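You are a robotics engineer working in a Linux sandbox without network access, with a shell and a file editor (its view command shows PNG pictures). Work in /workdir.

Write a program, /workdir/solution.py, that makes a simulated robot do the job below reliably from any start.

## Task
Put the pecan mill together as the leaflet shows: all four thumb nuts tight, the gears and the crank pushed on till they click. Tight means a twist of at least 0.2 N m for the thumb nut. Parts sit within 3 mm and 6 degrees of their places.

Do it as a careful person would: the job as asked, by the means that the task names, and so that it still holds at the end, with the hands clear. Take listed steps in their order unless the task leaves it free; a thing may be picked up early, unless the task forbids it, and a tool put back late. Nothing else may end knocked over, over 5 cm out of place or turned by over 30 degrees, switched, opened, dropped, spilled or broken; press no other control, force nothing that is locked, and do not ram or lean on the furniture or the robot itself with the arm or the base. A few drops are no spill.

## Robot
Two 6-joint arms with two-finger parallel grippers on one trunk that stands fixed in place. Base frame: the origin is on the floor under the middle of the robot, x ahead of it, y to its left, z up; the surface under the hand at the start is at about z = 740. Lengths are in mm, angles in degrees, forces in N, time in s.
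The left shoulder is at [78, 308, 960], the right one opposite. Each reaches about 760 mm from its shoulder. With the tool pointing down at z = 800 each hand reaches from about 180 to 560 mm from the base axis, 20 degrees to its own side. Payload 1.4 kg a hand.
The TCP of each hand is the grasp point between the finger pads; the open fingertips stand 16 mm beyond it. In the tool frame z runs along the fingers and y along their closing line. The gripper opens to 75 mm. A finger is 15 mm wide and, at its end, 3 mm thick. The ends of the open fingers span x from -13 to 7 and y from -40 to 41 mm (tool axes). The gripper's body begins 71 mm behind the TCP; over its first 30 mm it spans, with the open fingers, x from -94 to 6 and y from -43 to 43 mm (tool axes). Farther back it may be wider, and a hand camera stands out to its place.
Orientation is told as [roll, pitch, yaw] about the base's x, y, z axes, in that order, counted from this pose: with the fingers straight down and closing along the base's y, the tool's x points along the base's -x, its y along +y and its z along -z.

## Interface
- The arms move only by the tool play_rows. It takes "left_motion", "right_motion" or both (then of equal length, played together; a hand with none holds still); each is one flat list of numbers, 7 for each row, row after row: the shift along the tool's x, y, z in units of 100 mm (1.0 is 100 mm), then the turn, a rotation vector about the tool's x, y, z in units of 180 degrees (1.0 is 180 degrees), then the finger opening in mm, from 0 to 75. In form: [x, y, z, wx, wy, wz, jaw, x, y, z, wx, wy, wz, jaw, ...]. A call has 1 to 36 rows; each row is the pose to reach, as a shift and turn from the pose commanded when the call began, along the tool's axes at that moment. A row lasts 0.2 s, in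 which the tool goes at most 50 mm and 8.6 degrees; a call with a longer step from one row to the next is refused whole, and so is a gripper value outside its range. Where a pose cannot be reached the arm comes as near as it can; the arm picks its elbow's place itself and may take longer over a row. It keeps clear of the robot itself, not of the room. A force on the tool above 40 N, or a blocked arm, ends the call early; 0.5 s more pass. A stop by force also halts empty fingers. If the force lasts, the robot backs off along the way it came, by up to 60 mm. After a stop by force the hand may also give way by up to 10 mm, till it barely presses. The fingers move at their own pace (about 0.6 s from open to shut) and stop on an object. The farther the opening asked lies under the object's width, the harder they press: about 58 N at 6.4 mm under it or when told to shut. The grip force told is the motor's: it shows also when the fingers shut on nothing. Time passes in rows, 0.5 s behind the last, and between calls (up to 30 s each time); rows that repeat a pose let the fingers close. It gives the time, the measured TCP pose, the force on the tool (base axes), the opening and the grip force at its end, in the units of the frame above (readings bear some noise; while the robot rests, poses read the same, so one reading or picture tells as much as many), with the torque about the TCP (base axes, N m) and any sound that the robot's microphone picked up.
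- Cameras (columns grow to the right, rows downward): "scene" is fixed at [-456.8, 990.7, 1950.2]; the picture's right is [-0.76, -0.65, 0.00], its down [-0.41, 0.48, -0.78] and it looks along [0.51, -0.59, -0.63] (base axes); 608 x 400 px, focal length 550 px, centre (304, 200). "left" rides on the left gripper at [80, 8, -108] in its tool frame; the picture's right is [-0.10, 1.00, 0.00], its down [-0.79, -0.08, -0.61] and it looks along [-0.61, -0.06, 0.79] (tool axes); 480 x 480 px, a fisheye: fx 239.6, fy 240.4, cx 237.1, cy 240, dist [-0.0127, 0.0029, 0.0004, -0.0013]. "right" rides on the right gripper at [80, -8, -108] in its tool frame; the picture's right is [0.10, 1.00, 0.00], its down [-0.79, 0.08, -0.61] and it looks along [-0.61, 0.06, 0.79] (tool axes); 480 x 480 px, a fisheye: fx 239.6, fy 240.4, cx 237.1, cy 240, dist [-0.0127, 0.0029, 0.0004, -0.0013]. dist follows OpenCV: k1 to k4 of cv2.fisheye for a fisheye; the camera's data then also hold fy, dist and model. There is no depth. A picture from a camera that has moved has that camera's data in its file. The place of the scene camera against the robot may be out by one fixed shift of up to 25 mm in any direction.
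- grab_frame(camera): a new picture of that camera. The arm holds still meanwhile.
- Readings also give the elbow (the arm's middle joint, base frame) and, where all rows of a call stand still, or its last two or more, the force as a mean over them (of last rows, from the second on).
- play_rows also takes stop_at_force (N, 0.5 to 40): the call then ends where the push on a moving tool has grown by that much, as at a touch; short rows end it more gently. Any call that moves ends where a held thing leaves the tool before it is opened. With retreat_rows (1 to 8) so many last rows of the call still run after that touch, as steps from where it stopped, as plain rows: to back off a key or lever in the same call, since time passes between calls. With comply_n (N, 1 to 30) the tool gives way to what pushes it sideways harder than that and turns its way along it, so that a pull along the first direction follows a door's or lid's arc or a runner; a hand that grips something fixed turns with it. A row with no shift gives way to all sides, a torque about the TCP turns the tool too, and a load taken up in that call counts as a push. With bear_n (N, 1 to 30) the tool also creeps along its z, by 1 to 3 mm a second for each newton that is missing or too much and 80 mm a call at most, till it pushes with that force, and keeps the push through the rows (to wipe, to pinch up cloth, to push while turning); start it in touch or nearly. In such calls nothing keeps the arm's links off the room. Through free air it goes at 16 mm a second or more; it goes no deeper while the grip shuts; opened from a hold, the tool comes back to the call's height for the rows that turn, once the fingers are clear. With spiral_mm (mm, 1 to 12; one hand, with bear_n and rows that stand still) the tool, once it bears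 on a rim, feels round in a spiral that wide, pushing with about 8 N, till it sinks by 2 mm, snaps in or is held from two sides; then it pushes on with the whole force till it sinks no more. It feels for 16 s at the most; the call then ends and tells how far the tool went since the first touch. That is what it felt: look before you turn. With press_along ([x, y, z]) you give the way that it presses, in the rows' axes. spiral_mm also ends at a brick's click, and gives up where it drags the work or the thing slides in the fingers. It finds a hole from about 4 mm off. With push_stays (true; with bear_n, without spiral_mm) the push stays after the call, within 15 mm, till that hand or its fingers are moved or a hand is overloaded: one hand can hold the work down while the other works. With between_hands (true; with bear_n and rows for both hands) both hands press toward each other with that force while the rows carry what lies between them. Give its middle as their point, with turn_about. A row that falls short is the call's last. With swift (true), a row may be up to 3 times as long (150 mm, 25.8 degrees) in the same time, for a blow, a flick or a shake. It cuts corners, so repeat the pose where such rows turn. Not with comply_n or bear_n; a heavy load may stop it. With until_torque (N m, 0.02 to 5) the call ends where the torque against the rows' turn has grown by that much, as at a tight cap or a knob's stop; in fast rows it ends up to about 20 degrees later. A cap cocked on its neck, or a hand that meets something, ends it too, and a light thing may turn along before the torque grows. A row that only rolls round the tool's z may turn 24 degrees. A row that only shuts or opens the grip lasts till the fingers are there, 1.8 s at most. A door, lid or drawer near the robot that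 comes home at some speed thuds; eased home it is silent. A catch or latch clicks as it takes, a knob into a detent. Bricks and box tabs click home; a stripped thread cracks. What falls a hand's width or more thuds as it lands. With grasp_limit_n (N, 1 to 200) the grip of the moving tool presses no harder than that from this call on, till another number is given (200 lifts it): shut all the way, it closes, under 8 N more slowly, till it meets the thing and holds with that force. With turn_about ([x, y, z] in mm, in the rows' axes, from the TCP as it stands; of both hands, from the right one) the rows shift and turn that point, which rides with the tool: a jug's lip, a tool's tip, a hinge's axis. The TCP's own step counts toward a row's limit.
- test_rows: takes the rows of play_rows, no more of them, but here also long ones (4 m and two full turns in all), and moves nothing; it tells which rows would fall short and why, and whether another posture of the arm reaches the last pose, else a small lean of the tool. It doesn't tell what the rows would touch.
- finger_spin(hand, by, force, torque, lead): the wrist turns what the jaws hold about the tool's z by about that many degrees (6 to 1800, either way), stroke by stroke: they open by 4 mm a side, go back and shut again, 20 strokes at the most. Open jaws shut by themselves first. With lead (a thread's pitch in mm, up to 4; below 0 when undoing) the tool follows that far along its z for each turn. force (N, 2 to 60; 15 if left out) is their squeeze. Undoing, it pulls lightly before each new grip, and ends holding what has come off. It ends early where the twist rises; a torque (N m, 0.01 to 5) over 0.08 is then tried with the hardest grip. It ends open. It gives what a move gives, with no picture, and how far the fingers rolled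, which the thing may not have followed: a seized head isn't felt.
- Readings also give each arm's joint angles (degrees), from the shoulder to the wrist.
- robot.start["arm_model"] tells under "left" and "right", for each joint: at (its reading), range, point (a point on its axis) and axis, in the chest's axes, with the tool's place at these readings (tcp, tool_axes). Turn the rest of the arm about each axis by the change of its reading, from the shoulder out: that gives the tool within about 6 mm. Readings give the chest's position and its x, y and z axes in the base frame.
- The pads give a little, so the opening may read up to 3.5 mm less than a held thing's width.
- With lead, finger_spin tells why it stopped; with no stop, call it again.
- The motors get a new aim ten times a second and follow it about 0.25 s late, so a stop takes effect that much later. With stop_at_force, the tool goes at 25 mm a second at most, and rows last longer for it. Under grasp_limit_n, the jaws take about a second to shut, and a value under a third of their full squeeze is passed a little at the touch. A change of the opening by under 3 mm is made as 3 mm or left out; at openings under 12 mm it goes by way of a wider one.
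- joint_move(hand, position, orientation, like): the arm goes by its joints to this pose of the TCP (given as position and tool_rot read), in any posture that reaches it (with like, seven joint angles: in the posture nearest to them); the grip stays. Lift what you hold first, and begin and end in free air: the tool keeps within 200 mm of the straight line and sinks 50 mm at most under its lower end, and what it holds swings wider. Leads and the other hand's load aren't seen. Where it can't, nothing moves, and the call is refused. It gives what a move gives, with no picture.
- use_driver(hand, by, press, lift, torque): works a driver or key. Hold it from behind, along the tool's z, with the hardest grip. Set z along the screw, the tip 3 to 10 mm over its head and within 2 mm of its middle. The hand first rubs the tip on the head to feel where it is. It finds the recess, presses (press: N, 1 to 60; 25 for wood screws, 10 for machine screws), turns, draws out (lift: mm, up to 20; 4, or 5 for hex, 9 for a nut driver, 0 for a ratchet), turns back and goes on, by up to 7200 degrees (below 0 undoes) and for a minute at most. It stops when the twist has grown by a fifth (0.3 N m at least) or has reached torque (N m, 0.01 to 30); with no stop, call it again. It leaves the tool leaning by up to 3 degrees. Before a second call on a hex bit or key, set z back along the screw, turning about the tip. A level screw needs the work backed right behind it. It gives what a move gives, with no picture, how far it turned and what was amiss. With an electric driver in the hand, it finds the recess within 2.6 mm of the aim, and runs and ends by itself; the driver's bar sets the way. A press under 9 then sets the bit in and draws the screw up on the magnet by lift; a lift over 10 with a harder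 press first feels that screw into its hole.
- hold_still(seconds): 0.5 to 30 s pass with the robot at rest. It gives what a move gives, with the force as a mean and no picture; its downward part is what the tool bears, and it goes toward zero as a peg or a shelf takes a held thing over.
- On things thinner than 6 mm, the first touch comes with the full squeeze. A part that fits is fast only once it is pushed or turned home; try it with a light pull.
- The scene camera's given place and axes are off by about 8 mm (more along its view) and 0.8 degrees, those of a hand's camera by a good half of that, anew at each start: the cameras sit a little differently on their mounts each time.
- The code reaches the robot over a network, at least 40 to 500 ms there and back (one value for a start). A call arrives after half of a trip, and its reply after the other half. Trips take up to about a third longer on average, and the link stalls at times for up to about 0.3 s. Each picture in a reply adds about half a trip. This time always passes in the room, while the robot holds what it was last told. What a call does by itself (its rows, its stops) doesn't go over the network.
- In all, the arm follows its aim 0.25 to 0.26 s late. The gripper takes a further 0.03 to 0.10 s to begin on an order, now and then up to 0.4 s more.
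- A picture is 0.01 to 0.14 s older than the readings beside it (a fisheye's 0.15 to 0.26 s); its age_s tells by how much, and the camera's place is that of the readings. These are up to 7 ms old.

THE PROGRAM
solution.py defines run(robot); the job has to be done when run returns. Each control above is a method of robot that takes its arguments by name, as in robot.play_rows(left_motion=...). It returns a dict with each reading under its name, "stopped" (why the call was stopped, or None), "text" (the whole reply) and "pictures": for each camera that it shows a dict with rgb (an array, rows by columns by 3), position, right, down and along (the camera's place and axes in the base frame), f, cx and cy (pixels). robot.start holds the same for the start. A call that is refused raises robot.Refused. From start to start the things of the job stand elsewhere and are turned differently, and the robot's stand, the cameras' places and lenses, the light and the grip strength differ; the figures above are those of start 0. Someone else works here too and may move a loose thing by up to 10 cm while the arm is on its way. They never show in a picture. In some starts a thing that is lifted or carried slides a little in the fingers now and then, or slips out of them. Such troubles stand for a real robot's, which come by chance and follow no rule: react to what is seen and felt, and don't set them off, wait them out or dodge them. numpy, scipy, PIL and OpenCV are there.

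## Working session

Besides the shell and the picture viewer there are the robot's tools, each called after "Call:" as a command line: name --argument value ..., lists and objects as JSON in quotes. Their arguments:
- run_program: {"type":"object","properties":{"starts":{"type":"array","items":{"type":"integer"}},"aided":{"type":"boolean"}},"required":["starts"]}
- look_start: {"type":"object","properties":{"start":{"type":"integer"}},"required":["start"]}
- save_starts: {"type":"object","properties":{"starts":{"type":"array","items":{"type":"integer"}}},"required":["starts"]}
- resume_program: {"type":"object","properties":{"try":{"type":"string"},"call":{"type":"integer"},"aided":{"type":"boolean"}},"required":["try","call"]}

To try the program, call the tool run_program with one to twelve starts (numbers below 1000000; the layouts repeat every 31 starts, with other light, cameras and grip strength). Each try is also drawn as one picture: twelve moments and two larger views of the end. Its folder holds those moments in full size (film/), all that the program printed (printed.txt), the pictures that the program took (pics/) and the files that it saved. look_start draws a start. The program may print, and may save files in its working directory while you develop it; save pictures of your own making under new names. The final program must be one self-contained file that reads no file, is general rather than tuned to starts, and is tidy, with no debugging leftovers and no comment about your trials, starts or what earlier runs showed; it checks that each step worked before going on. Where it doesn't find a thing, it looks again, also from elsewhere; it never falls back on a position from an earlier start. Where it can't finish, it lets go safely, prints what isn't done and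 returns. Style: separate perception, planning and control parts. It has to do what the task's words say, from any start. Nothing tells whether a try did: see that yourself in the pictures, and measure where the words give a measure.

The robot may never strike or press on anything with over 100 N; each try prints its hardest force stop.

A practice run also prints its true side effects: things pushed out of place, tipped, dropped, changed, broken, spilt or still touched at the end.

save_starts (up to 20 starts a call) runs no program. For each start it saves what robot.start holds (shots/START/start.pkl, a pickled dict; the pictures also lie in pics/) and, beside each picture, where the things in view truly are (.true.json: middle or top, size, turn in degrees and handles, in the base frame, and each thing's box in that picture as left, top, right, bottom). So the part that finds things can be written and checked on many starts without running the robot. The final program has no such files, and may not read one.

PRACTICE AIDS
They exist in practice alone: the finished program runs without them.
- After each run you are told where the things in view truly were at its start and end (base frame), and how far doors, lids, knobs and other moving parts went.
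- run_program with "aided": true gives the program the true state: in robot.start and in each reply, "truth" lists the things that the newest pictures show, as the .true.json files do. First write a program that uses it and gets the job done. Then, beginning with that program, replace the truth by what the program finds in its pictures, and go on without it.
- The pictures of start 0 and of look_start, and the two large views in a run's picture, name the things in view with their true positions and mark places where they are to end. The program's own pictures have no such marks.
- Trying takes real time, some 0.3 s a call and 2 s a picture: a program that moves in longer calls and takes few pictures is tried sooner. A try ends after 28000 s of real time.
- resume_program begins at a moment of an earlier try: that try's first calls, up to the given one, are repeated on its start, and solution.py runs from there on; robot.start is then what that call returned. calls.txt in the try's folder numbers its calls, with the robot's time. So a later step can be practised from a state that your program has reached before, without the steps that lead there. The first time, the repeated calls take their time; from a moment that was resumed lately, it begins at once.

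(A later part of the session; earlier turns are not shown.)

```bash
cd /workdir; cat src/66_fitting.py src/70_job.py
```

```text
# ---------------------------------------------------------------- control: work on the mill

DRAG_FORCE, DRAG_RADIUS = 9.0, 0.075  # the frame's friction on the bench (N), and how far from its middle that acts (m)


def grasp_mill(shop, hand, tool, jaw):
    """Shuts a hand on the mill at a pose in its axes. Gives the mill's place as that hand sees it."""
    shop.go(hand, shop.bench.mill @ tool @ shift(z=-50), jaw)
    planned = shop.bench.mill
    mill = shop.look_at_mill(hand, hand.look())
    if gap(planned, mill)[0] > 15:
        raise Trouble("the mill stands a little elsewhere")
    hand.glide(mill @ tool, pace=3)
    hand.grip(0)
    if hand.width < EMPTY:
        raise Trouble("the fingers have missed the mill")
    return mill




def drag(shop, way):
    """Slides the frame along a way, or along as much of it as one grip allows. False if no grip allows any."""
    bench = shop.bench
    arm, grip, count = plan_drag(shop.arms, bench, way, bench.clutter)
    if not arm:
        arm, grip, count = plan_drag(shop.arms, bench, way, [])
    if not arm:
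        return False
    log("drag", arm.side, grip.width, count, len(way), "to", way[count - 1][:2, 3].round(), round(yaw_of(way[count - 1])))  #D
    hand = shop.call(arm)
    held = inv(upright(grasp_mill(shop, hand, grip.tool, grip.width + 18))) @ hand.tool
    places = [blend(a, b, share) for a, b in zip(way, way[1:count]) for share in (0.5, 1)]
    extra = np.zeros(3)
    try:
        for here, there in zip([way[0]] + places, places + places[-1:]):
            if here is not there:
                step, angle = (there - here)[:3, 3] / 1000, np.radians(wrap(yaw_of(there) - yaw_of(here)))
                rate = np.hypot(np.linalg.norm(step), DRAG_RADIUS * angle) + 1e-6
                force = DRAG_FORCE * step / rate
                torque = DRAG_FORCE * DRAG_RADIUS ** 2 * angle / rate + np.cross(-there[:3, :3] @ held[:3, 3] / 1000, force)[2]
            pull = force + np.r_[extra[:2], 6.0]
            hand.lean(there @ held, pull, (torque + extra[2]) * Z + np.cross(-0.025 * Z, pull))
            rise = (hand.tool - there @ held)[2, 3]
            miss = np.r_[(there @ held - hand.tool)[:2, 3], wrap(yaw_of(there) - yaw_of(hand.tool @ inv(held)))]
            extra = np.clip(0.95 * extra + miss * (0.15, 0.15, 0.06), (-12, -12, -1.2), (12, 12, 1.2))
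            log("  drag", miss, round(rise, 1), extra, hand.read("force"), hand.width, true_mill_now(shop))  #D
            if np.linalg.norm(miss[:2]) > 60:
                raise Trouble("the mill does not follow the hand")
            if rise > 10:  # it begins to tip
                hand.lean(shift(z=-rise) @ shift(*-0.1 * rise * force) @ hand.tool, np.zeros(3))
                break
    finally:
        bench.mill = upright(hand.tool @ inv(held))
        hand.release(grip.width + 18)
    bench.mill = upright(shop.look_at_mill(hand, hand.look(), 8, 3))
    return True


def stand_mill(shop):
    """Stands the frame where the hands reach all its seats, and clears the room round it."""
    bench, goal = shop.bench, None
    for _ in range(12):
        if holder(shop):
            set_aside(shop, holder(shop), bench.mill, footprint((LANE, bench.mill)))
        shove = plan_shove(shop.arms, bench, goal)
        if not shove:
            raise Trouble("there is no place for the mill within reach")
        goal = shove.way[-1]
        log("shove", goal[:2, 3].round(), round(yaw_of(goal)), len(shove.way), [p.kind.name for p in shove.in_the_way])  #D
        for part in dict.fromkeys(shove.in_the_way + stranded(shop.arms, bench, goal)):
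            if not move_aside(shop, part, goal, shove.kept_free) and part in shove.in_the_way:
                bench.fixed.append(part)
        if any(part in bench.fixed for part in shove.in_the_way):
            goal = None
        elif sum(gap(bench.mill, goal)) < 0.1:
            return
        elif not drag(shop, shove.way):
            bench.shunned.append(goal)
            goal = None
    raise Trouble("the mill does not come to its place")


HOPS = (0, 3, -3, 6, 0, -6)  # mm toward the camera, which tells a held part's distance the least


class Insertion:
    """A held part on its way into a seat."""

    def __init__(self, hand, seat, mill, stop):
        self.hand, self.seat, self.grip = hand, seat, hand.hold.grip.tool
        self.goal, self.out, self.probes = mill @ stop, mill[:3, :3] @ seat.out, 0
        self.across = unit(np.cross(self.out, (self.goal @ self.grip @ hand.arm.mount - self.goal)[:3, 3] + 0.1 * X))

    @property
    def short(self):
        return self.out @ (self.hand.tool @ inv(self.grip) - self.goal)[:3, 3]

    def move_to(self, short):
        self.hand.glide(shift(*short * self.out) @ self.goal @ self.grip, pace=2.5)

    def probe(self, hop, short):
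        """Hops aside and feels round in a spiral, pressing lightly and twisting to and fro. True if the part sinks."""
        step, shares = hop * np.cross(self.across, self.out), np.linspace(0, 1, 27)[1:]
        place = shift(*step + short * self.out) @ self.goal
        if self.probes:
            self.hand.glide(shift(*4 * self.out) @ self.hand.tool, shift(*4 * self.out) @ place @ self.grip, pace=2)
        places = [pose(place[:3, 3] + 4.5 * r * turn(self.out, angle) @ self.across,
                       turn(self.out, self.seat.twist * r * np.sin(np.radians(1.7 * angle))) @ place[:3, :3])
                  for r, angle in zip(np.sqrt(shares) * np.minimum(1, 13 * (1 - shares)), 810 * shares + 110 * self.probes)]
        self.hand.follow(self.hand.arm.joints(np.array(places) @ self.grip), -min(1.7 + 0.4 * self.probes, 3) * self.out)
        self.probes += 1
        log("  probe", hop, round(self.short, 1), self.goal[:3, :3].T @ (self.hand.tool @ inv(self.grip) - shift(*short * self.out) @ self.goal)[:3, 3])  #D
        if self.short < short - 3:
            self.goal = shift(*step) @ self.goal
        return self.short < short - 3

    def feel_in(self):
        """Lets the part in along its way, feeling round wherever it catches. True if it gets there."""
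        for _ in range(30):
            aim = max(self.short - 8, -3)
            self.move_to(aim)
            short = self.short
            log("  in", round(aim, 1), round(short, 1), self.goal[:3, :3].T @ (self.hand.tool @ inv(self.grip) - shift(*short * self.out) @ self.goal)[:3, 3])  #D
            if short > max(aim + 4, 2):
                hops = HOPS if short > self.seat.play or self.seat.kind is NUT else HOPS[:1]
                if not any(self.probe(hop, short) for hop in hops if self.probes < 10):
                    break
            elif aim == -3:
                break
        return self.short < self.seat.play

    def is_captive(self):
        """True if the part stays where it is when it is pushed lightly to all sides."""
        here, sides = self.hand.tool, np.array([self.across, np.cross(self.across, self.out)])
        ends = []
        for side in (sides[0], -sides[0], sides[1], -sides[1]):
            self.hand.glide(shift(*8 * side) @ here, pace=3)
            ends.append((self.hand.tool - here)[:3, 3] @ side)
        forth, back = np.reshape(ends, (2, 2)).T
        log("  captive", forth, back, round(self.short, 1))  #D
        self.hand.glide(shift(*(forth - back) / 2 @ sides) @ here, pace=3)
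        return max(forth + back) < 7

    def draw_out(self):
        """Draws the part back out with a light pull. False if it sticks."""
        while (short := self.short) < self.seat.lead - 4:
            self.move_to(min(short + 10, self.seat.lead + 3))
            log("  out", round(self.short, 1))  #D
            if self.short < short + 2:
                return False
        return True


def take_aim(shop, hand):
    """Measures the held part and the mill in one picture, and gives the mill's place."""
    view = hand.look()
    if check_hold(hand, view):
        raise Trouble(f"the {hand.hold.kind.name} has slid in the fingers")
    return shop.look_at_mill(hand, view)


def look_from_aside(shop, hand, mill):
    """Lets the other hand measure a held part against the mill. A hand's own camera tells its distance and lean but roughly."""
    hold, helper, bench = hand.hold, shop.other(hand), shop.bench
    place, fingers = hand.tool @ inv(hold.grip.tool), (hand_shape(round(hand.width)), hand.tool)
    spot = apply(place, hold.kind.shape.centre)
    choices = shop.vantages(helper, spot, CLOSE, bench.things())
    rays = spot - (helper.arm.tool(choices) @ helper.arm.mount)[:, :3, 3]
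    merits = abs(unit(rays) @ hand.tool[:3, 1]) - np.linalg.norm(rays, axis=1) / 600
    for joints in choices[np.argsort(-merits)[:30:10]]:
        with suppress(NoWay, Stopped):
            shop.go(helper, joints, SLIM)
            view = helper.look()
            there, mill_match = sight_mill(view, bench, shop.calibration, [(hold.kind.shape, place), fingers])
            tool, match = sight_grip(view, hold.kind, hold.grip.tool, there @ inv(mill) @ hand.tool, fingers[0], bench.things())
            log("  aside", round(merits.max(), 2), round(mill_match, 2), round(match, 2), pose_step(inv(hold.grip.tool) @ tool))  #D
            if mill_match > 0.45 and match > 0.75:
                hold.grip, hold.taken, hold.doubt = hold.grip._replace(tool=tool), tool, 0.3
                break
    shop.park(helper)


def insert(shop, hand, seat, stop):
    """Brings a held part to its stop, and gives that insertion."""
    hold, mill, mouth = hand.hold, shop.bench.mill, seat.lead * seat.out
    log("insert", seat.kind.name, hand.name, "z", (mill @ stop @ hold.grip.tool)[:3, 2])  #D

    def out_by(step):
        return mill @ shift(*step) @ stop @ hold.grip.tool

    shop.go(shop.call(hand.arm), out_by(seat.hover))
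    for again in range(3):
        mill = take_aim(shop, hand)
        if again or hold.doubt > 1:
            look_from_aside(shop, hand, mill)
        hand.arrive(out_by(0.7 * mouth + 0.3 * seat.hover), 0.7 * mill[:3, :3] @ (mouth - seat.hover))
        mill = take_aim(shop, hand)
        hand.glide(out_by(0.2 * mouth + 0.8 * seat.hover), out_by(mouth), pace=3)
        log("  mouth", apply(inv(mill) @ hand.tool @ inv(hold.grip.tool), seat.kind.shape.centre), true_seat(shop, seat, shift(*mouth) @ stop))  #D
        insertion = Insertion(hand, seat, mill, stop)
        with suppress(Stopped):
            if insertion.feel_in() and (seat.kind is not NUT or insertion.is_captive()):
                return insertion
        if hand.width < EMPTY:
            raise PartAstray(Part(seat.kind, mill @ stop))
        if not insertion.draw_out():
            return insertion
        hand.glide(out_by(seat.hover), pace=3)
    hold.lost = True
    raise Trouble(f"the {seat.kind.name} does not go in")


def look_at_seat(shop, view, seat, wanted):
    """The mill's place in a picture, and the step from a wanted place to a part that has been put in, if that shows."""
    bench = shop.bench
    mill = shop.look_at_mill(shop.hand(view.arm), view)
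    seen, match = sight_part(view, seat.kind, mill @ bench.seated[seat], bench.things(seat), spread(2, 3, 3, 2, 2, 2))
    log("  confirm", seat.kind.name, round(match, 2), pose_step(inv(mill @ wanted) @ seen), true_seat(shop, seat, wanted))  #D
    return mill, pose_step(inv(mill @ wanted) @ seen) if match > (0.72 if seat.kind is NUT else 0.6) else None


def shows_seated(shop, seat, hand=None):
    """Whether a part that has been let go shows in its seat: from where a hand is, or else from elsewhere."""
    bench, left = shop.bench, shop.bench.seated[seat]
    limits = (4, 4, 4, 5, 5) if seat.kind is NUT else (5, 5, 9, 90, 90)

    def sits(view):
        for stop in [seat.place, left] if seat.kind is CRANK else [left]:  # a crank swings down
            bench.seated[seat] = stop
            with suppress(MillAstray):
                offset = look_at_seat(shop, view, seat, stop)[1]
                if offset is not None and (seat is BOX_START or np.all(abs(offset[:5]) < limits)):
                    return True
        return False

    return bool(hand and sits(hand.look())) or any(map(sits, shop.gaze_near((bench.mill @ left)[:3, 3], 5)))


def confirm(shop, seat, hand=None):
    """Makes sure that a part which has been felt to go into its seat has stayed there."""
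    if not shows_seated(shop, seat, hand):
        stop = shop.bench.seated.pop(seat)
        shop.search([(shop.bench.mill @ stop)[:3, 3]])
        if seat.kind not in shop.lacking():
            raise Trouble(f"the {seat.kind.name} has not stayed in its place")
        print(f"The {seat.kind.name} has been felt to go in; no picture shows it there, and none elsewhere.")
        log("UNSEEN", seat.kind.name)  #D
        shop.bench.seated[seat] = stop


def put_in(shop, seat):
    """Fetches a part, brings it into its seat and lets it go there."""
    if seat in shop.bench.seated:
        return confirm(shop, seat)
    hand, stop = fetch(shop, seat)
    shop.link.heard = ""
    insertion = insert(shop, hand, seat, stop)
    if seat in PRESS_SEATS:
        press_home(shop, insertion)
        stop = shift(*-3 * seat.out) @ stop
    let_go(hand)
    shop.bench.seated[seat], shop.bench.turned[seat] = stop, 0.0
    hand.withdraw()
    confirm(shop, seat, hand)


def slide_box_home(shop):
    """Pushes the catch box all the way in with both fingertips, steering it to the middle."""
    bench = shop.bench
    if BOX_START not in bench.seated:
        put_in(shop, BOX_START)
    costs = seat_costs(shop.arms, BOX_PUSH, bench.mill, bench.obstacles(BOX_START))
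    if costs.min() == np.inf:
        raise OutOfReach("no hand reaches the catch box's front")
    side, k = np.unravel_index(costs.argmin(), costs.shape)
    hand, push = shop.call(shop.arms[side]), BOX_PUSH.kind.grips[k]
    log("push", hand.name, (bench.mill @ push.tool)[:3, 2], round(costs.min(), 1))  #D
    shop.go(hand, bench.mill @ shift(*BOX_PUSH.hover) @ BOX_SEAT.place @ push.tool, push.width + SEAT_SLACK)
    mill, offset = look_at_seat(shop, hand.look(), BOX_START, BOX_SEAT.place)
    if offset is None:
        offset = pose_step(inv(BOX_SEAT.place) @ bench.seated[BOX_START])
    way = [mill @ shift(share * offset[0], y) @ BOX_SEAT.place @ push.tool for share, y in ((1, offset[1]), (0, -6), (0, 2))]
    hand.glide(*way, pace=3)
    hand.lean(way[-1], 3 * mill[:3, 1])
    left = -(inv(mill) @ hand.tool @ inv(push.tool) - BOX_SEAT.place)[1, 3]
    if left > -7:
        bench.seated[BOX_START] = shift(y=-max(left, 0)) @ BOX_SEAT.place
    hand.withdraw(35)
    offset = look_at_seat(shop, hand.look(), BOX_START, BOX_SEAT.place)[1]
    log("  pushed", round(left, 1), offset)  #D
    if not (-7 < left < 2.5 or offset is not None and abs(offset[1]) < 2.5):
        raise Trouble("the catch box does not slide home")
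    bench.seated[BOX_SEAT] = bench.seated.pop(BOX_START)


def press_against(shop, insertion, brace):
    """Pushes a part on, harder and harder, while the other hand holds the mill at a pose in its axes, if one is given."""
    hand, helper, out = insertion.hand, shop.other(insertion.hand), insertion.out
    try:
        if brace is not None:
            grasp_mill(shop, helper, brace, BRACE_JAW)
        steady = helper.tool
        for again in range(2):
            if again:
                insertion.probe(0, insertion.short)
            home = shift(*-3 * out) @ hand.tool
            for force in range(8, 18 if brace is None else 36, 4):
                if brace is not None and force % 8 == 0:
                    helper.lean(steady, 0.45 * (force + 4) * out - 14 * Z)
                hand.lean(home, -force * out)
                log("  press", force, brace is not None, (hand.tool - home)[:3, 3], hand.read("force"), (helper.tool - steady)[:3, 3], shop.link.heard)  #D
                if shop.link.clicked:
                    return
            hand.relax()
            helper.relax()
    finally:
        hand.relax()
        if helper.jaw < OPEN and brace is not None:
            helper.release(BRACE_JAW)


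def press_home(shop, insertion):
    """Pushes a held gear or crank on till it clicks, while the other hand steadies the mill by its hopper."""
    hand, helper = insertion.hand, shop.other(insertion.hand)
    hand.relax()
    aim = hand.arm.tool(hand.straining(hand.joints, -20 * insertion.out))
    choices = plan_braces(helper.arm, shop.bench.mill, hand.arm, hand.tool, aim)
    log("  braces", len(choices), "short", round(insertion.short, 1), shop.link.heard)  #D
    for brace in choices[:9:3] + [None]:
        if not shop.link.clicked:
            with suppress(Stopped, NoWay):
                press_against(shop, insertion, brace)
                break
    shop.park(helper)
    if not shop.link.clicked:
        if insertion.draw_out():
            hand.hold.lost = True
            raise Trouble(f"the {hand.hold.kind.name} does not click")
        print(f"The {hand.hold.kind.name} holds against a pull, but no click has been heard.")


NUT_PITCH, NUT_RISE, TIGHT = 1.1, 7.0, 0.3  # mm a turn; mm from the thread's start to the plate; N m
LIGHT_JAW = 23.5  # holds a nut lightly enough to slip on it when it is snug


class Strokes:
    """Clockwise strokes on a nut, through some of a sweep's poses."""

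    def __init__(self, hand, seat, mill, sweep, turned):
        self.hand, self.axis, self.tools, self.at, self.turned = hand, mill @ seat.place, mill @ sweep.tools, sweep.entry, turned

    @property
    def height(self):
        """How far the nut has yet to come down, by the count of its turns."""
        return max(0.0, NUT_RISE - NUT_PITCH * self.turned)

    def make(self, first, last, jaw, anew=True):
        """Goes back with open fingers, if anew, and then forth. Gives the twist at the end, or None if the fingers have slipped off."""
        way, low = [self.hand.arm.joints(shift(z=self.height - dip) @ self.tools) for dip in (0, 3 * (jaw == LIGHT_JAW))]
        back = [self.at, *np.linspace(self.at, first, abs(self.at - first) + 1, dtype=int)] * anew
        shut, forth = [first] * anew * (1 if jaw else 3), [*range(first + 1, last + 1), last]
        try:
            self.hand.follow([*way[back + shut], *low[forth]], jaw=[SWEEP_JAW] * len(back) + [jaw] * len(shut + forth))
        except Stopped:
            self.at = int(abs(way - self.hand.joints).max(axis=1).argmin())
            return None
        self.at, self.turned = last, self.turned + (jaw < SWEEP_JAW) * (last - first) * SWEEP_STEP / 360
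        return self.hand.twist(self.axis)

    def run_down(self):
        """Turns the nut with a light grip till it is snug."""
        idle = self.make(0, len(self.tools) - 1, SWEEP_JAW) or 0.0
        while self.turned < 8:
            twist = self.make(0, len(self.tools) - 1, LIGHT_JAW)
            log("  stroke", round(self.turned, 1), twist and round(twist - idle, 2), "w", self.hand.width)  #D
            if twist is None or self.hand.width < LIGHT_JAW + 0.5 or twist - idle > 0.12 and self.turned > 5:
                return

    def tighten(self):
        """Turns the nut with the hardest grip, bit by bit, till it resists enough. True if it does."""
        firsts = range(0, len(self.tools) - 2, 2)
        idle = [self.make(first, first + 2, SWEEP_JAW, not first) or 0.0 for first in firsts]
        for _ in range(4):
            rises = []
            for first, free in zip(firsts, idle):
                twist = self.make(first, first + 2, 0, not first)
                log("  hard", first, round(self.turned, 1), twist and round(twist - free, 2), "w", self.hand.width, true_nut(DEV.shop, DEV.seat))  #D
                if twist is None or self.hand.width < 19:
                    return False
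                rises.append(twist - free)
                if rises[-1] > 1.4 * TIGHT or min([0, *rises][-2:]) > TIGHT:
                    return True
        return False


def screw_down(shop, seat):
    """Runs a nut down its stud and tightens it."""
    bench = shop.bench
    if seat not in bench.seated:
        put_in(shop, seat)
    sweep = plan_sweep(shop.arms, seat, bench.mill, bench.obstacles(seat))
    if not sweep.arm:
        raise OutOfReach("no hand can turn the thumb nut")
    hand, entry = shop.call(sweep.arm), sweep.tools[sweep.entry]
    log("screw", hand.name, len(sweep.tools), "tilt", round(np.degrees(np.arccos(-entry[2, 2]))))  #D
    DEV.shop, DEV.seat = shop, seat  #D
    shop.go(hand, bench.mill @ shift(z=SWEEP_HOVER) @ entry, SWEEP_JAW)
    mill = shop.look_at_mill(hand, hand.look())
    hand.arrive(mill @ shift(z=NUT_RISE + 13) @ entry, -8 * Z)
    mill = shop.look_at_mill(hand, hand.look())
    hand.glide(mill @ shift(z=NUT_RISE) @ entry, pace=2.5)
    strokes = Strokes(hand, seat, mill, sweep, bench.turned.get(seat, 0.0))
    try:
        strokes.run_down()
        tight = strokes.turned > 5 and strokes.tighten()
    finally:
        bench.turned[seat] = min(strokes.turned, 5.5)
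        hand.relax()
        hand.grip(SWEEP_JAW)
        hand.glide(*(mill @ sweep.tools[np.linspace(strokes.at, sweep.entry, 6).round().astype(int)]),
                   mill @ shift(z=SWEEP_HOVER) @ entry, pace=8)
    bench.seated[seat] = shift(z=strokes.height) @ seat.place
    if not tight and not shows_seated(shop, seat, hand):
        raise PartAstray(Part(NUT, bench.mill @ bench.seated.pop(seat)))
    if not tight:
        raise Trouble("the thumb nut does not come tight")
# ---------------------------------------------------------------- the job

def recover(shop, trouble, count):
    """Brings the hands and what is known of the bench in order again after a step has gone wrong so many times."""
    spots, bench = [], shop.bench
    if isinstance(trouble, PartAstray):
        bench.loose = [part for part in bench.loose if part is not trouble.part]
        spots.append(trouble.part.place[:3, 3])
    for hand in shop.hands:
        if hand.hold and hand.width < EMPTY:
            spots.append(hand.tool[:3, 3])
            hand.hold = None
        if not hand.hold and abs(hand.goal - PARK).max() > 5:
            if hand.jaw == 0:
                hand.grip(hand.width + 12)
            hand.withdraw(30)
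    if isinstance(trouble, MillAstray):
        ways = shop.locate_mill([]).place @ SPINS[::12]  # seated parts hide what tells its front from its back
        bench.mill = ways[gap(bench.mill, ways)[1].argmin()]
    hand = holder(shop)
    if hand and (hand.hold.lost or not has_hold(hand, hand.hold.grip.width) or count % 3 == 0):
        put_back(shop, hand)
    elif spots and shop.lacking():
        shop.search(spots)
    if isinstance(trouble, OutOfReach):
        bench.shunned.append(bench.mill)
        stand_mill(shop)


def attempt(shop, step, *arguments):
    """Does a step, and tries again when it goes wrong."""
    trouble = None
    for hand in shop.hands:
        hand.bumps.clear()
    for count in range(10):
        try:
            if trouble and shop.bench:
                recover(shop, trouble, count)
            return step(shop, *arguments)
        except Trouble as new:
            trouble = new
            print(f"Trying again: {trouble}.")
            log("TROUBLE", trouble, trace=True)  #D
    raise trouble


def steps():
    """The job's steps in the leaflet's order, each with what it is called."""
    yield "finding the parts", Shop.survey
    yield "standing the frame within reach", stand_mill
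    for seat in LEAFLET:
        yield f"putting the {seat.kind.name} in", put_in, BOX_START if seat is BOX_SEAT else seat
        if seat is BOX_SEAT:
            yield "sliding the catch box home", slide_box_home
        if seat in NUT_SEATS:
            yield "tightening the thumb nut", screw_down, seat


def clear_away(shop):
    """Lays down what is still held, and takes the hands out of the way."""
    if holder(shop):
        put_back(shop, holder(shop))
    for hand in shop.hands:
        shop.park(hand)


def run(robot):
    shop, left = Shop(robot), list(steps())
    shop, left = dev_begin(robot, shop, left)  #D
    try:
        while left:
            dev_step(shop, left)  #D
            if dev_attempt(shop, left): continue  #D
            attempt(shop, *left[0][1:])
            left.pop(0)
    except Trouble as trouble:
        print(f"Giving up: {trouble}. Not done: {'; '.join(step[0] for step in left)}.")
    try:
        attempt(shop, clear_away)
    except Trouble as trouble:
        print(f"The hands are not clear: {trouble}.")
    if not left:
        print("The mill is put together.")
    dev_end(shop)  #D
```

```bash
cd /workdir; cat src/52_transfer.py src/54_millplan.py
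```

```text
# ---------------------------------------------------------------- planning: taking parts to their seats

Pick = namedtuple("Pick", "cost arm grip part place jaw")  # place: the part's, turned as the grip wants it
Put = namedtuple("Put", "cost hold place taker")  # taker: the other hand's pick, or None if the part is laid down
NO_PUT = Put(np.inf, None, None, None)
PICK_SLACK, SEAT_SLACK = 14, 5  # by how much the fingers open beyond a part's width
BRACE_JAW = 18


def before(seat, mill):
    """The robot and the mill, as it is when a seat's turn comes."""
    earlier = LEAFLET[:LEAFLET.index(seat)] if seat in LEAFLET else []
    return [(ROBOT, np.eye(4)), (FRAME, mill)] + [(other.kind.shape, mill @ other.place) for other in earlier]


def grip_strains(arm, grips, places, ways, slack, obstacles, wanted=True, least=1.0):
    """For each grip on a part and each place of the part, the strain of the way that goes with them."""
    strains = np.full((len(grips), len(places)), np.inf)
    tools, widths, _ = map(np.array, zip(*grips))
    for width in set(widths):
        some = np.flatnonzero((widths == width) & wanted)
        poses = (places @ tools[some, None]).reshape(-1, 4, 4)
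        found = np.full(len(poses), np.inf)
        reached = np.flatnonzero(leeway(arm.joints(poses)) > 0) if len(some) else []
        if len(reached):
            found[reached] = strain(arm, ways(poses[reached]), min(OPEN, width + slack), obstacles, least)
        strains[some] = found.reshape(len(some), len(places))
    return strains


def bench_strains(arm, grips, places, obstacles, wanted=True, least=1.0, slack=PICK_SLACK):
    def ways(tools):
        return np.concatenate([backed(tools, (0, 15, 35, 55)), shifted(tools, [40 * Z])], axis=1)

    return grip_strains(arm, grips, places, ways, slack, obstacles, wanted, least)


def braces(arm, mill, other, poses):
    """The poses at which a hand can hold the seated hopper, their strains, and their room from the other arm at some poses."""
    places = mill @ HOPPER_SEAT.place @ HOPPER.turns
    strains = bench_strains(arm, HOPPER.grips, places, before(HOPPER_SEAT, mill))
    tools = (places @ np.array([grip.tool for grip in HOPPER.grips])[:, None])[np.isfinite(strains)]
    a, b = [np.concatenate([carried(at, hand_balls(BRACE_JAW)[-26::2]), arm_balls(one.side, one.joints(at))], axis=1)
            for one, at in ((arm, tools), (other, poses))]
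    room = cdist(a.reshape(-1, 4)[:, :3], b.reshape(-1, 4)[:, :3]) - a.reshape(-1, 4)[:, 3:] - b.reshape(-1, 4)[:, 3]
    return tools, strains[np.isfinite(strains)], room.reshape(a.shape[:2] + b.shape[:2]).min(axis=(1, 3))


def plan_braces(arm, mill, other, pose_, aim):
    """Poses, in the mill's axes, at which a hand can steady the mill; first those far from the other arm and its aim."""
    tools, strains, room = braces(arm, mill, other, np.array([pose_, aim]))
    return [inv(mill) @ tools[k] for k in np.argsort(strains - np.fmin(room, 120).sum(axis=1) / 50) if room[k, 0] > 15]


def seat_strains(arm, grips, seat, mill, obstacles, wanted=True, least=1.0):
    steps = np.vstack([np.outer((0, 0.15, 0.3, 0.65), seat.lead * seat.out), seat.hover]) @ mill[:3, :3].T

    def ways(tools):
        return np.concatenate([shifted(tools, steps), backed(tools, (20, 50))], axis=1)

    strains = grip_strains(arm, grips, mill @ seat.stops, ways, SEAT_SLACK, obstacles, wanted, least)
    if seat in PRESS_SEATS:
        tools = (mill @ seat.stops @ np.array([grip.tool for grip in grips])[:, None])[np.isfinite(strains)]
        room = braces(Arm(-arm.side, arm.mount), mill, arm, tools)[2].max(axis=0, initial=0)
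        strains[np.isfinite(strains)] += np.maximum(75 - room, 0) / 25
    return strains


def grip_costs(kind):
    return np.array([grip.cost for grip in kind.grips])


def seat_costs(arms, seat, mill, obstacles):
    """For each arm and each grip, what it takes to bring a part into its seat."""
    return np.array([seat_strains(arm, seat.kind.grips, seat, mill, obstacles, seat.serving).min(axis=1)
                     for arm in arms]) + grip_costs(seat.kind)


def onward_costs(arms, seat, bench, *without):
    """The costs of seating a part as the bench is now, but for some loose parts."""
    costs = seat_costs(arms, seat, bench.mill, bench.obstacles(*without))
    for arm, spurned in bench.spurned:
        costs[arms.index(arm), [grip is spurned for grip in seat.kind.grips]] += 5
    return costs


def picks(arms, part, obstacles, onward=None):
    """The ways to pick a part up, the best first, given what each arm's grips cost from there on."""
    kind, found = part.kind, []
    places = part.place @ kind.turns
    tools = places @ np.array([grip.tool for grip in kind.grips])[:, None]
    shunned = sum(4 * (np.add(*gap(tool, tools)) < 22) for tool in part.tried)
    for arm, costs in zip(arms, [grip_costs(kind)] * len(arms) if onward is None else onward):
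        strains = bench_strains(arm, kind.grips, places, obstacles, np.isfinite(costs)) + costs[:, None] + shunned
        found += [Pick(row.min(), arm, grip, part, places[row.argmin()], min(OPEN, grip.width + PICK_SLACK))
                  for grip, row in zip(kind.grips, strains) if row.min() < np.inf]
    return sorted(found, key=lambda pick: pick.cost)


def headroom(kind, place, tool, jaw):
    """How far open fingers can sink from a pose before they touch a lying part or the bench; None if that is far."""
    drops = np.arange(-3, 12.5, 0.5)
    floor = apply(place, kind.shape.corners)[:, 2].min()
    free = clearance(carried(shifted(tool[None], np.outer(drops, -Z))[0], hand_balls(jaw)), [(kind.shape, place)], floor=floor)
    return drops[np.argmax(free < 0.2)] if free[0] > 0.2 > free.min() else None


def skewed_picks(arms, part, obstacles):
    """Picks for a part that no hand can meet squarely: the fingers come askew and turn it as they shut."""
    kind, found = part.kind, []
    around = obstacles + [(kind.shape, part.place)]
    for angle in range(12, kind.skew_limit + 1, 12):
        skews = np.array([shift(z=8) @ spin(axis, angle) @ shift(z=-8) for axis in circle(1, 0, 12)[:-1, [0, 2, 1]]])
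        for grip in kind.grips:
            places = (part.place @ kind.turns[:, None] @ grip.tool @ skews @ inv(grip.tool)).reshape(-1, 4, 4)
            for arm in arms:
                row = bench_strains(arm, [grip], places, around, slack=PICK_SLACK + 0.6 * angle)[0] + grip.cost + angle / 8
                if row.min() < np.inf:
                    found.append(Pick(row.min(), arm, grip, part, places[row.argmin()], min(OPEN, grip.width + PICK_SLACK + 0.6 * angle)))
        if len(found) > 3:
            break
    return sorted(found, key=lambda pick: pick.cost)


def any_picks(arms, part, obstacles):
    return some_of(picks(arms, part, obstacles) or skewed_picks(arms, part, obstacles))


def some_of(holds, count=24):
    """The best holds and an even choice of the others."""
    return holds[:count // 3] + holds[count // 3::len(holds) // (count - count // 3) + 1]


def resting_places(kind, room, near):
    """Free places for a part to lie in, spot by spot, from a point outward."""
    rests = [rest for rest in kind.rests if apply(rest.place, kind.shape.corners)[:, 2].min() < 10]
    turned = np.array([spin(Z, yaw) @ rest.place for rest in rests for yaw in np.arange(0, max(rest.period, 1), 20)])
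    outlines = carried(turned, kind.balls[::3])[..., :2]
    spots, rooms = CELLS[::3, ::3].reshape(-1, 2), room[::3, ::3].ravel()
    order = np.argsort(np.linalg.norm(spots - near, axis=1) - 2 * np.minimum(rooms, kind.shape.radius + 35))
    spots = spots[order[rooms[order] > 20]]
    while len(spots):
        spot, free = spots[0], room[cell_of(outlines + spots[0])].min(axis=1) > 16
        spots = spots[np.linalg.norm(spots - spot, axis=1) > 45 * free.any()]
        if free.any():
            yield shift(*spot, TABLE) @ turned[free]


def plan_rest(arms, kind, holds, onward, room, near, obstacles, least=1.0):
    """The best of some holds and a place to lay the part down in, from where there are many ways to take it on."""
    best = NO_PUT
    for count, places in enumerate(resting_places(kind, room, near)):
        alike = (places[:, None] @ kind.turns).reshape(-1, 4, 4)
        there = np.full((len(holds), len(alike)), np.inf)
        for arm in arms:
            own = [k for k, hold in enumerate(holds) if hold.arm is arm]
            if own:
                there[own] = bench_strains(arm, [holds[k].grip for k in own], alike, obstacles, least=least)
        there += np.array([hold.cost for hold in holds])[:, None]
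        reached = np.isfinite(there).any(axis=0).reshape(len(places), -1).any(axis=1).repeat(len(kind.turns))
        if reached.any():
            on = np.vstack([bench_strains(arm, kind.grips, alike[reached], obstacles, np.isfinite(costs)) + costs[:, None]
                            for arm, costs in zip(arms, onward)]).reshape(len(arms) * len(kind.grips), -1, len(kind.turns))
            costs = there[:, reached] - 0.5 * np.logaddexp.reduce(-2 * on, axis=(0, 2)).repeat(len(kind.turns))
            k, place = np.unravel_index(costs.argmin(), costs.shape)
            if costs[k, place] < best.cost:
                best = Put(costs[k, place], holds[k], alike[reached][place], None)
        if best.cost < 3 + count or count > 24:
            break
    return best


def offering_poses(arm):
    """Poses of a hand that holds a part out to the other one, above the mill."""
    tools = np.array([pose((x, y * arm.side, 1070), turn(Z, -yaw * arm.side) @ turn(Y, pitch) @ turn(Z, roll))
                      for x in (360, 440) for y in (-40, 40) for yaw in (0, 30, 60, 90)
                      for pitch in (70, 95, 120, 145) for roll in range(0, 360, 20)])
    return tools[leeway(arm.joints(tools)) > 8]


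def finger_sweep(tool, width, jaw):
    """A hand's balls as it holds a part at a pose, and as it comes or goes with its fingers open."""
    return np.array([carried(tool, hand_balls(width)), *carried(backed(tool[None], (0, 25, 55))[0], hand_balls(jaw))])


def plan_meeting(arms, kind, hold, onward, obstacles):
    """A place in the air where the other hand can take a held part with a grip that takes it on."""
    giver, taker = arms if hold.arm is arms[0] else arms[::-1]
    costs = onward[arms.index(taker)]
    ways = [(costs[k], kind.grips[k], turn_) for k in some_of([k for k in np.argsort(costs) if costs[k] < np.inf])
            for turn_ in kind.turns[::len(kind.turns) // 12 or 1]]
    giving = np.vstack(finger_sweep(hold.grip.tool, hold.grip.width, min(OPEN, hold.grip.width + 8)))
    offers, options = offering_poses(giver), []
    for cost, grip, turn_ in ways:
        jaw = min(OPEN, grip.width + PICK_SLACK)
        room = clearance(finger_sweep(turn_ @ grip.tool, grip.width, jaw), [(Balls(giving), np.eye(4))], floor=-np.inf).min()
        if room > 5:
            places = offers @ inv(hold.grip.tool) @ turn_
            free = leeway(taker.joints(backed(places @ grip.tool, (0, 55)))).min(axis=1)
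            options += [(cost + 12 / room + 20 / free[k], offers[k], grip, places[k], jaw) for k in np.argsort(-free)[:4] if free[k] > 6]
    for cost, offer, grip, place, jaw in sorted(options, key=lambda option: option[0])[:40]:
        body = arm_body(giver.side, giver.joints(offer), offer, hand_balls(OPEN)[-26:], 10)
        strains = (strain(giver, backed(offer[None], (0, 50)), OPEN, obstacles, 10)
                   + strain(taker, backed((place @ grip.tool)[None], (0, 25, 55)), jaw, obstacles + [body], 10))
        if strains[0] < np.inf:
            place_ = offer @ inv(hold.grip.tool)
            return Put(hold.cost + cost + strains[0], hold, place_, Pick(cost, taker, grip, Part(kind, place_), place, jaw))
    return NO_PUT


def relay_costs(arms, part, onward, obstacles):
    """For each arm and some of a part's grips, what it takes to hand the part over to a grip that takes it on."""
    kind, costs = part.kind, np.full(np.shape(onward), np.inf)
    for side, arm in enumerate(arms):
        for k in some_of(list(np.argsort(grip_costs(kind))), 15):
            costs[side, k] = plan_meeting(arms, kind, Pick(0, arm, kind.grips[k], part, None, 0), onward, obstacles).cost
    return costs


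def plan_regrasp(arms, bench, holds, onward, obstacles, least=1.0):
    """How to come from one of some holds to a grip that takes a part on: by way of the bench, or from hand to hand."""
    part = holds[0].part
    kind, near = part.kind, (part.place[:2, 3] + (380, 0)) / 2
    room = bench.room([part], kind is not BOX and BOX_SEAT not in bench.seated and footprint((LANE, bench.mill)))
    for relayed in (False, True):
        costs = relay_costs(arms, part, onward, obstacles) if relayed else onward
        best = NO_PUT if kind in ROLLERS else plan_rest(arms, kind, holds, costs, room, near, obstacles, least)
        for hold in some_of(holds, 9):
            if best.cost > 9 + 9 * relayed:
                best = min(best, plan_meeting(arms, kind, hold, costs, obstacles), key=lambda put: put.cost)
        if best.hold:
            return best
    return plan_rest(arms, kind, holds, np.minimum(onward, 20 + grip_costs(kind)), room, near, obstacles, least)


def plan_fetch(arms, bench, seat):
    """The pick that starts a part on its way to a seat, straight if that can be; None if there is none."""
    parts = [part for part in bench.loose if part.kind is seat.kind]
    onward = onward_costs(arms, seat, bench, *parts)
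    for clutter in (bench.clutter, []) if onward.min() < np.inf else ():
        straight = [pick for part in parts for pick in picks(arms, part, bench.obstacles(part) + clutter, onward)[:1]]
        if straight:
            return min(straight, key=lambda pick: pick.cost)
        for part in parts:
            holds = any_picks(arms, part, bench.obstacles(part) + clutter)
            put = plan_regrasp(arms, bench, holds, onward, bench.obstacles(part) + clutter) if holds else NO_PUT
            if put.hold and (put.taker or sum(gap(put.place, put.hold.place)) > 30):
                return put.hold
    return None


def find_blocker(arms, bench, seat):
    """A loose part without which the next one could be picked up and seated."""
    parts = [part for part in bench.loose if part.kind is seat.kind]
    spots = [part.place for part in parts] + [bench.mill @ shift(*seat.out * seat.lead) @ seat.place]
    for other in sorted(bench.loose, key=lambda other: min(gap(other.place, spot)[0] for spot in spots))[:len(parts) + 5]:
        if (seat_costs(arms, seat, bench.mill, bench.obstacles(other, *parts)).min() < np.inf
                and any(any_picks(arms, part, bench.obstacles(other, part)) for part in parts if part is not other)):
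            return other
    return None


Rake = namedtuple("Rake", "cost arm tool step")
RAKE_HOVER = 10


def summit(shape, place):
    """A spot on the top of a lying thing: near its middle, and rather toward the middle of the bench."""
    offsets = np.mgrid[-60:61:2, -60:61:2, 0:1].reshape(3, -1).T
    spots = np.r_[apply(place, shape.centre)[:2], apply(place, shape.corners)[:, 2].max()] + offsets
    ratings = np.linalg.norm(offsets, axis=1) + 0.8 * np.linalg.norm(spots[:, :2] - (420, 0), axis=1)
    return spots[np.argmin(ratings + 99 * (shape.depth(apply(inv(place), spots - 4 * Z)) > 0))]


def plan_rake(arms, bench, part):
    """A stroke of a shut hand that, pressing on a part's top, draws it to where it can be picked up; or None."""
    shape, obstacles = part.kind.shape, bench.obstacles(part)
    tools = np.array([pose(summit(shape, part.place), turn(Z, yaw)) @ shift(7, 0, 2) @ spin(Y, 90 + slope) @ spin(Z, roll) @ shift(z=-15.5)
                      for yaw in range(0, 360, 15) for slope in (22, 28, 36, 45, 55) for roll in range(0, 360, 90)])
    room, rakes = bench.room([part]), []
    for step in (length * turn(Z, angle) @ X for angle in range(0, 360, 30) for length in (45, 75)):
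        lane = room[footprint((shape, part.place), (shape, shift(*step) @ part.place))].min()
        ways = shifted(tools, [0 * Z, step / 2, step, step + 30 * Z])
        ways = np.concatenate([backed(shift(z=RAKE_HOVER) @ tools, (55, 0)), ways], axis=1)
        for arm in arms:
            costs = strain(arm, ways, 0, obstacles) + tools[:, :3, 2] @ (2 * unit(step) - 3 * Z) + 12 / (lane + 4)
            rakes.append(Rake(costs.min(), arm, tools[costs.argmin()], step))
    rakes = [rake for rake in sorted(rakes, key=lambda rake: rake.cost) if rake.cost < np.inf]
    for plan in (picks, any_picks):
        for rake in rakes[:12]:
            if plan(arms, Part(part.kind, shift(*0.7 * rake.step) @ part.place), obstacles):
                return rake
    return next(iter(rakes), None)


def best_stop(hold, seat, bench):
    """The place in its seat, in the mill's axes, that a part is brought to the most easily as it is held; or None."""
    if not seat.serves(hold.meant) or gap(hold.meant.tool, hold.grip.tool)[1] > 15 and seat in PRESS_SEATS:
        return None
    strains = seat_strains(hold.arm, [hold.grip], seat, bench.mill, bench.obstacles(), least=-2.5)[0]
    hanging = 1 - seat.stops[:, 2, 1] if seat.kind is CRANK else 0
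    return seat.stops[np.argmin(strains + hanging)] if strains.min() < np.inf else None


Sweep = namedtuple("Sweep", "rating arm tools entry")  # the hand comes down from above one of the poses
SWEEP_STEP, SWEEP_JAW, SWEEP_HOVER = 7.5, 34, 30


def plan_sweep(arms, seat, mill, obstacles):
    """The hand and its poses, in the mill's axes, for the best clockwise stroke on a nut that has come down."""
    best = Sweep(-np.inf, None, None, 0)
    turns = np.array([spin(Z, -angle) for angle in np.arange(0, 450, SWEEP_STEP)])
    for grip in [g for g in pinches((0, 0, 11), Y, 26, ((0, 0, 8.5),)) if g.tool[2, 2] < -0.7]:
        tools = seat.place @ turns @ grip.tool
        for arm in arms:
            strains, entries = [strain(arm, shifted(mill @ tools, np.outer(heights, Z)), SWEEP_JAW, obstacles, least)
                                for heights, least in (((0, 8), 2.0), ((18, SWEEP_HOVER), 0.0))]
            smooth, run = abs(np.diff(arm.joints(mill @ tools), axis=0, prepend=0)).max(axis=1) < 4 * SWEEP_STEP, 0
            for k in range(len(tools)):
                run = (run * smooth[k] + 1) * np.isfinite(strains[k])
                length = min(run, 12)
                first = k + 1 - (run + length) // 2
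                chosen = slice(first, first + length)
                if length > 3 and entries[chosen].min() < np.inf:
                    rating = np.log(length - 2) - 0.9 * np.arccos(-grip.tool[2, 2]) - 0.1 * strains[chosen].mean()
                    if rating > best.rating:
                        best = Sweep(rating, arm, tools[chosen], entries[chosen].argmin())
    return best
# ---------------------------------------------------------------- planning: where the mill should stand

Shove = namedtuple("Shove", "way in_the_way kept_free")
BASE = Shape([box((-100, 100), (-76, 64), (0, FLOOR))])
LANE = Shape([box((-45, 45), (-190, -76), (0, FLOOR))])  # where the catch box is brought in
HARD_SEATS = [*WHITE_SEATS, *ROLLER_SEATS, *PRESS_SEATS, BOX_PUSH, BOX_START, *BLUE_SEATS, *NUT_SEATS]


def first_seat(kind):
    return BOX_START if kind is BOX else next(seat for seat in LEAFLET if seat.kind is kind)


def within_reach(arms, mill, limit, done):
    """True if the hands get at all seats but those that are done, with some room to spare before the chest."""
    def obstacles(seat):
        return [(ROBOT, shift(x=10))] + before(seat, mill)[1:]

    done = [*done, BOX_START, BOX_PUSH] if BOX_SEAT in done else done
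    return (all(seat_costs(arms, seat, mill, obstacles(seat))[:, seat.kind.handy | (seat.kind is CRANK)].min()
                - grip_costs(seat.kind)[seat.serving].min() < limit for seat in HARD_SEATS if seat not in done)
            and all(plan_sweep(arms, seat, mill, obstacles(seat)).arm for seat in NUT_SEATS if PRESS_SEATS[0] not in done))


def stranded(arms, bench, mill):
    """The loose parts that the mill, standing at a place, will keep the hands from when their turn comes."""
    return [part for part in bench.loose if gap(part.place, mill)[0] < 300
            and not any_picks(arms, part, before(first_seat(part.kind), mill) + bench.cradles)]


def plan_aside(arms, bench, holds, mill, kept_free, least=1.0):
    """Where to lay a part that must not stay where it is, with the mill to stand at a place."""
    part = holds[0].part
    seat = first_seat(part.kind)
    onward = np.minimum(seat_costs(arms, seat, mill, before(seat, mill)), np.where(part.kind.handy, 6, np.inf))
    room = bench.room([part], kept_free)
    for clutter in (bench.clutter, []):
        obstacles = bench.obstacles(part) + before(seat, mill)[1:] + clutter
        put = plan_rest(arms, part.kind, holds, onward, room, (part.place[:2, 3] + (380, 0)) / 2, obstacles, least)
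        if put.hold:
            return put
    return NO_PUT


def stretch(mills):
    """By how much the mill stands too far from the shoulders, or its front too near the chest, at a rough count."""
    seats = np.array([(mills @ seat.place)[:, :2, 3] for seat in WHITE_SEATS + ROLLER_SEATS])
    far = np.min([np.linalg.norm(seats - arm_base(side)[:2], axis=-1) for side in SIGNS], axis=0).max(axis=0)
    spans = np.array([[(mills @ seat.place)[:, :2, 3] - arm_base(side)[:2] for seat in NUT_SEATS] for side in SIGNS])
    behind = np.sum(unit(spans) * mills[:, :2, 0], axis=-1) * np.sign(STUDS)[:, :1]
    nuts = (np.linalg.norm(spans, axis=-1) - np.interp(behind, (-0.5, 0, 0.5), (600, 545, 475))).min(axis=0).max(axis=0)
    front = (mills @ shift(y=-300))[:, 0, 3]
    return np.max([far - 525, nuts, 150 - front, 0.3 * (front - 640), 350 - mills[:, 0, 3]], axis=0)


def flat_ways(start, goal):
    """Ways over the bench between two places: shifting and turning at once, or one after the other."""
    step, angle = goal[:3, 3] - start[:3, 3], wrap(yaw_of(goal) - yaw_of(start))
    shares = np.linspace(0, 1, int(np.linalg.norm(step) / 20 + abs(angle) / 10) + 2)
    late, early = np.clip(2 * shares - 1, 0, 1), np.clip(2 * shares, 0, 1)
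    for shifts, turns in ((shares, shares), (early, late), (late, early)):
        way = np.tile(start, (len(shares), 1, 1))
        way[:, :3, 3] += shifts[:, None] * step
        way[:, :3, :3] = Rotation.from_rotvec(np.radians(angle * turns)[:, None] * Z).as_matrix() @ start[:3, :3]
        yield way


def flat_distance(shape, places, points):
    """For each place of an oblong shape, the distance of points on the bench from it."""
    local = (points - places[:, None, :2, 3]) @ places[:, :2, :2]
    return np.maximum(shape.corners[:, :2].min(0) - local, local - shape.corners[:, :2].max(0)).max(axis=-1)


def shoves(bench, goals, covered):
    """For each goal of the mill that nothing fixed bars, the cheapest way there with the parts that lie in it."""
    barred = np.any([footprint(cradle) for cradle in bench.cradles] + [covered], axis=0)
    brink = distance_transform_edt(~bench.top) > 24 / CELL
    rims = [cells & ~cv2.erode(np.uint8(cells), np.ones((3, 3))).astype(bool) for cells in (barred, brink)]
    groups = [CELLS[rim][::2] for rim in rims] + [apply(part.place, part.kind.balls[::8, :3])[:, :2] for part in bench.loose]
    points, owner = np.vstack(groups), np.repeat(np.arange(len(groups)), [len(group) for group in groups])
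    near = np.linalg.norm(points - bench.mill[:2, 3], axis=1) < 480
    points, owner = points[near], owner[near]
    needed = np.minimum(12, flat_distance(BASE, bench.mill[None], points)[0] - 2)
    in_lane = ~np.isin(owner, [1] + [2 + k for k, part in enumerate(bench.loose) if part.kind is BOX])
    for index, goal in enumerate(goals):
        lane = set(owner[in_lane & (flat_distance(LANE, goal[None], points)[0] < np.where(owner, 6, -6))])
        options = []
        for way in flat_ways(bench.mill, goal) if 0 not in lane else ():
            hit = lane | set(owner[flat_distance(BASE, way, points).min(axis=0) < needed])
            if not hit & ({0, 1} | {2 + k for k, part in enumerate(bench.loose) if part in bench.fixed}):
                options.append((index, way, [bench.loose[k - 2] for k in hit]))
        if options:
            yield min(options, key=lambda option: len(option[2]))


def shove_along(way, in_the_way):
    swept = [footprint((BASE, a), (BASE, b)) for a, b in zip(way, way[1:])] + [footprint((LANE, way[-1]))]
    return Shove(way, in_the_way, np.any(swept, axis=0))


def plan_shove(arms, bench, goal=None):
    """A way for the mill to where the hands reach all its seats, to an earlier goal if it can be; it may also stay."""
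    if goal is not None:
        far, wide = gap(bench.mill, goal)
        there = far < 14 and wide < 6 and within_reach(arms, bench.mill, 3.5 if far > 6 or wide > 3 else 8, bench.seated)
        for covered in (bench.covered, bench.covered & False):
            for _, way, in_the_way in shoves(bench, np.array([bench.mill, goal][not there:]), covered):
                return shove_along(way, in_the_way)
    goals = np.array([bench.mill] + [flat_pose(x, y, yaw, TABLE) for x in range(360, 580, 20) for y in range(-200, 220, 25)
                                     for yaw in range(-225, 50, 15)])
    far, wide = gap(bench.mill, goals)
    costs = (far + wide > 0) + far / 150 + wide / 60 + np.maximum(stretch(goals) + 20, 0) / 20
    costs += sum(5 * (np.add(*gap(place, goals) * np.array([[1], [2]])) < 60) for place in bench.shunned)
    order = np.argsort(np.where(stretch(goals) < 0, costs, np.inf))[:1100]
    for covered, limit in ((bench.covered, 2.4), (bench.covered, 5), (bench.covered & False, 5)):
        options = sorted(shoves(bench, goals[order], covered), key=lambda option: costs[order[option[0]]] + 0.8 * len(option[2]))
        for _, way, in_the_way in options[:20]:
            if within_reach(arms, way[-1], limit, bench.seated) and (
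                    limit > 3 or not any(part.kind in ROLLERS for part in stranded(arms, bench, way[-1]))):
                return shove_along(way, in_the_way)
    return None


def plan_drag(arms, bench, way, clutter):
    """The arm and the grip that take the mill the farthest along a way, and how many of its places that covers."""
    best, obstacles = (np.inf, None, None, 0), [(ROBOT, np.eye(4))] + bench.things(*bench.seated)[1:] + clutter
    tools = np.array([grip.tool for grip in MILL.grips])
    tipping = max(abs(unit((inv(a) @ b)[:3, 3])[1]) for a, b in zip(way, way[1:])) * (tools[:, 2, 3] - 112) / 8
    for arm in arms:
        costs = strain(arm, backed(way[0] @ tools, (0, 20, 50)), 30, bench.obstacles() + clutter) + grip_costs(MILL)
        for count in range(2, len(way) + 1):
            step = np.concatenate([(way[count - 2] @ tools)[:, None], backed(way[count - 1] @ tools, (0, 45))], axis=1)
            costs = np.maximum(costs, strain(arm, step, 30, obstacles, 4.0) + grip_costs(MILL))
            rating = (costs + tipping).min() - 10 * count / len(way)
            if rating < best[0]:
                best = rating, arm, MILL.grips[(costs + tipping).argmin()], count
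    return best[1:]
```

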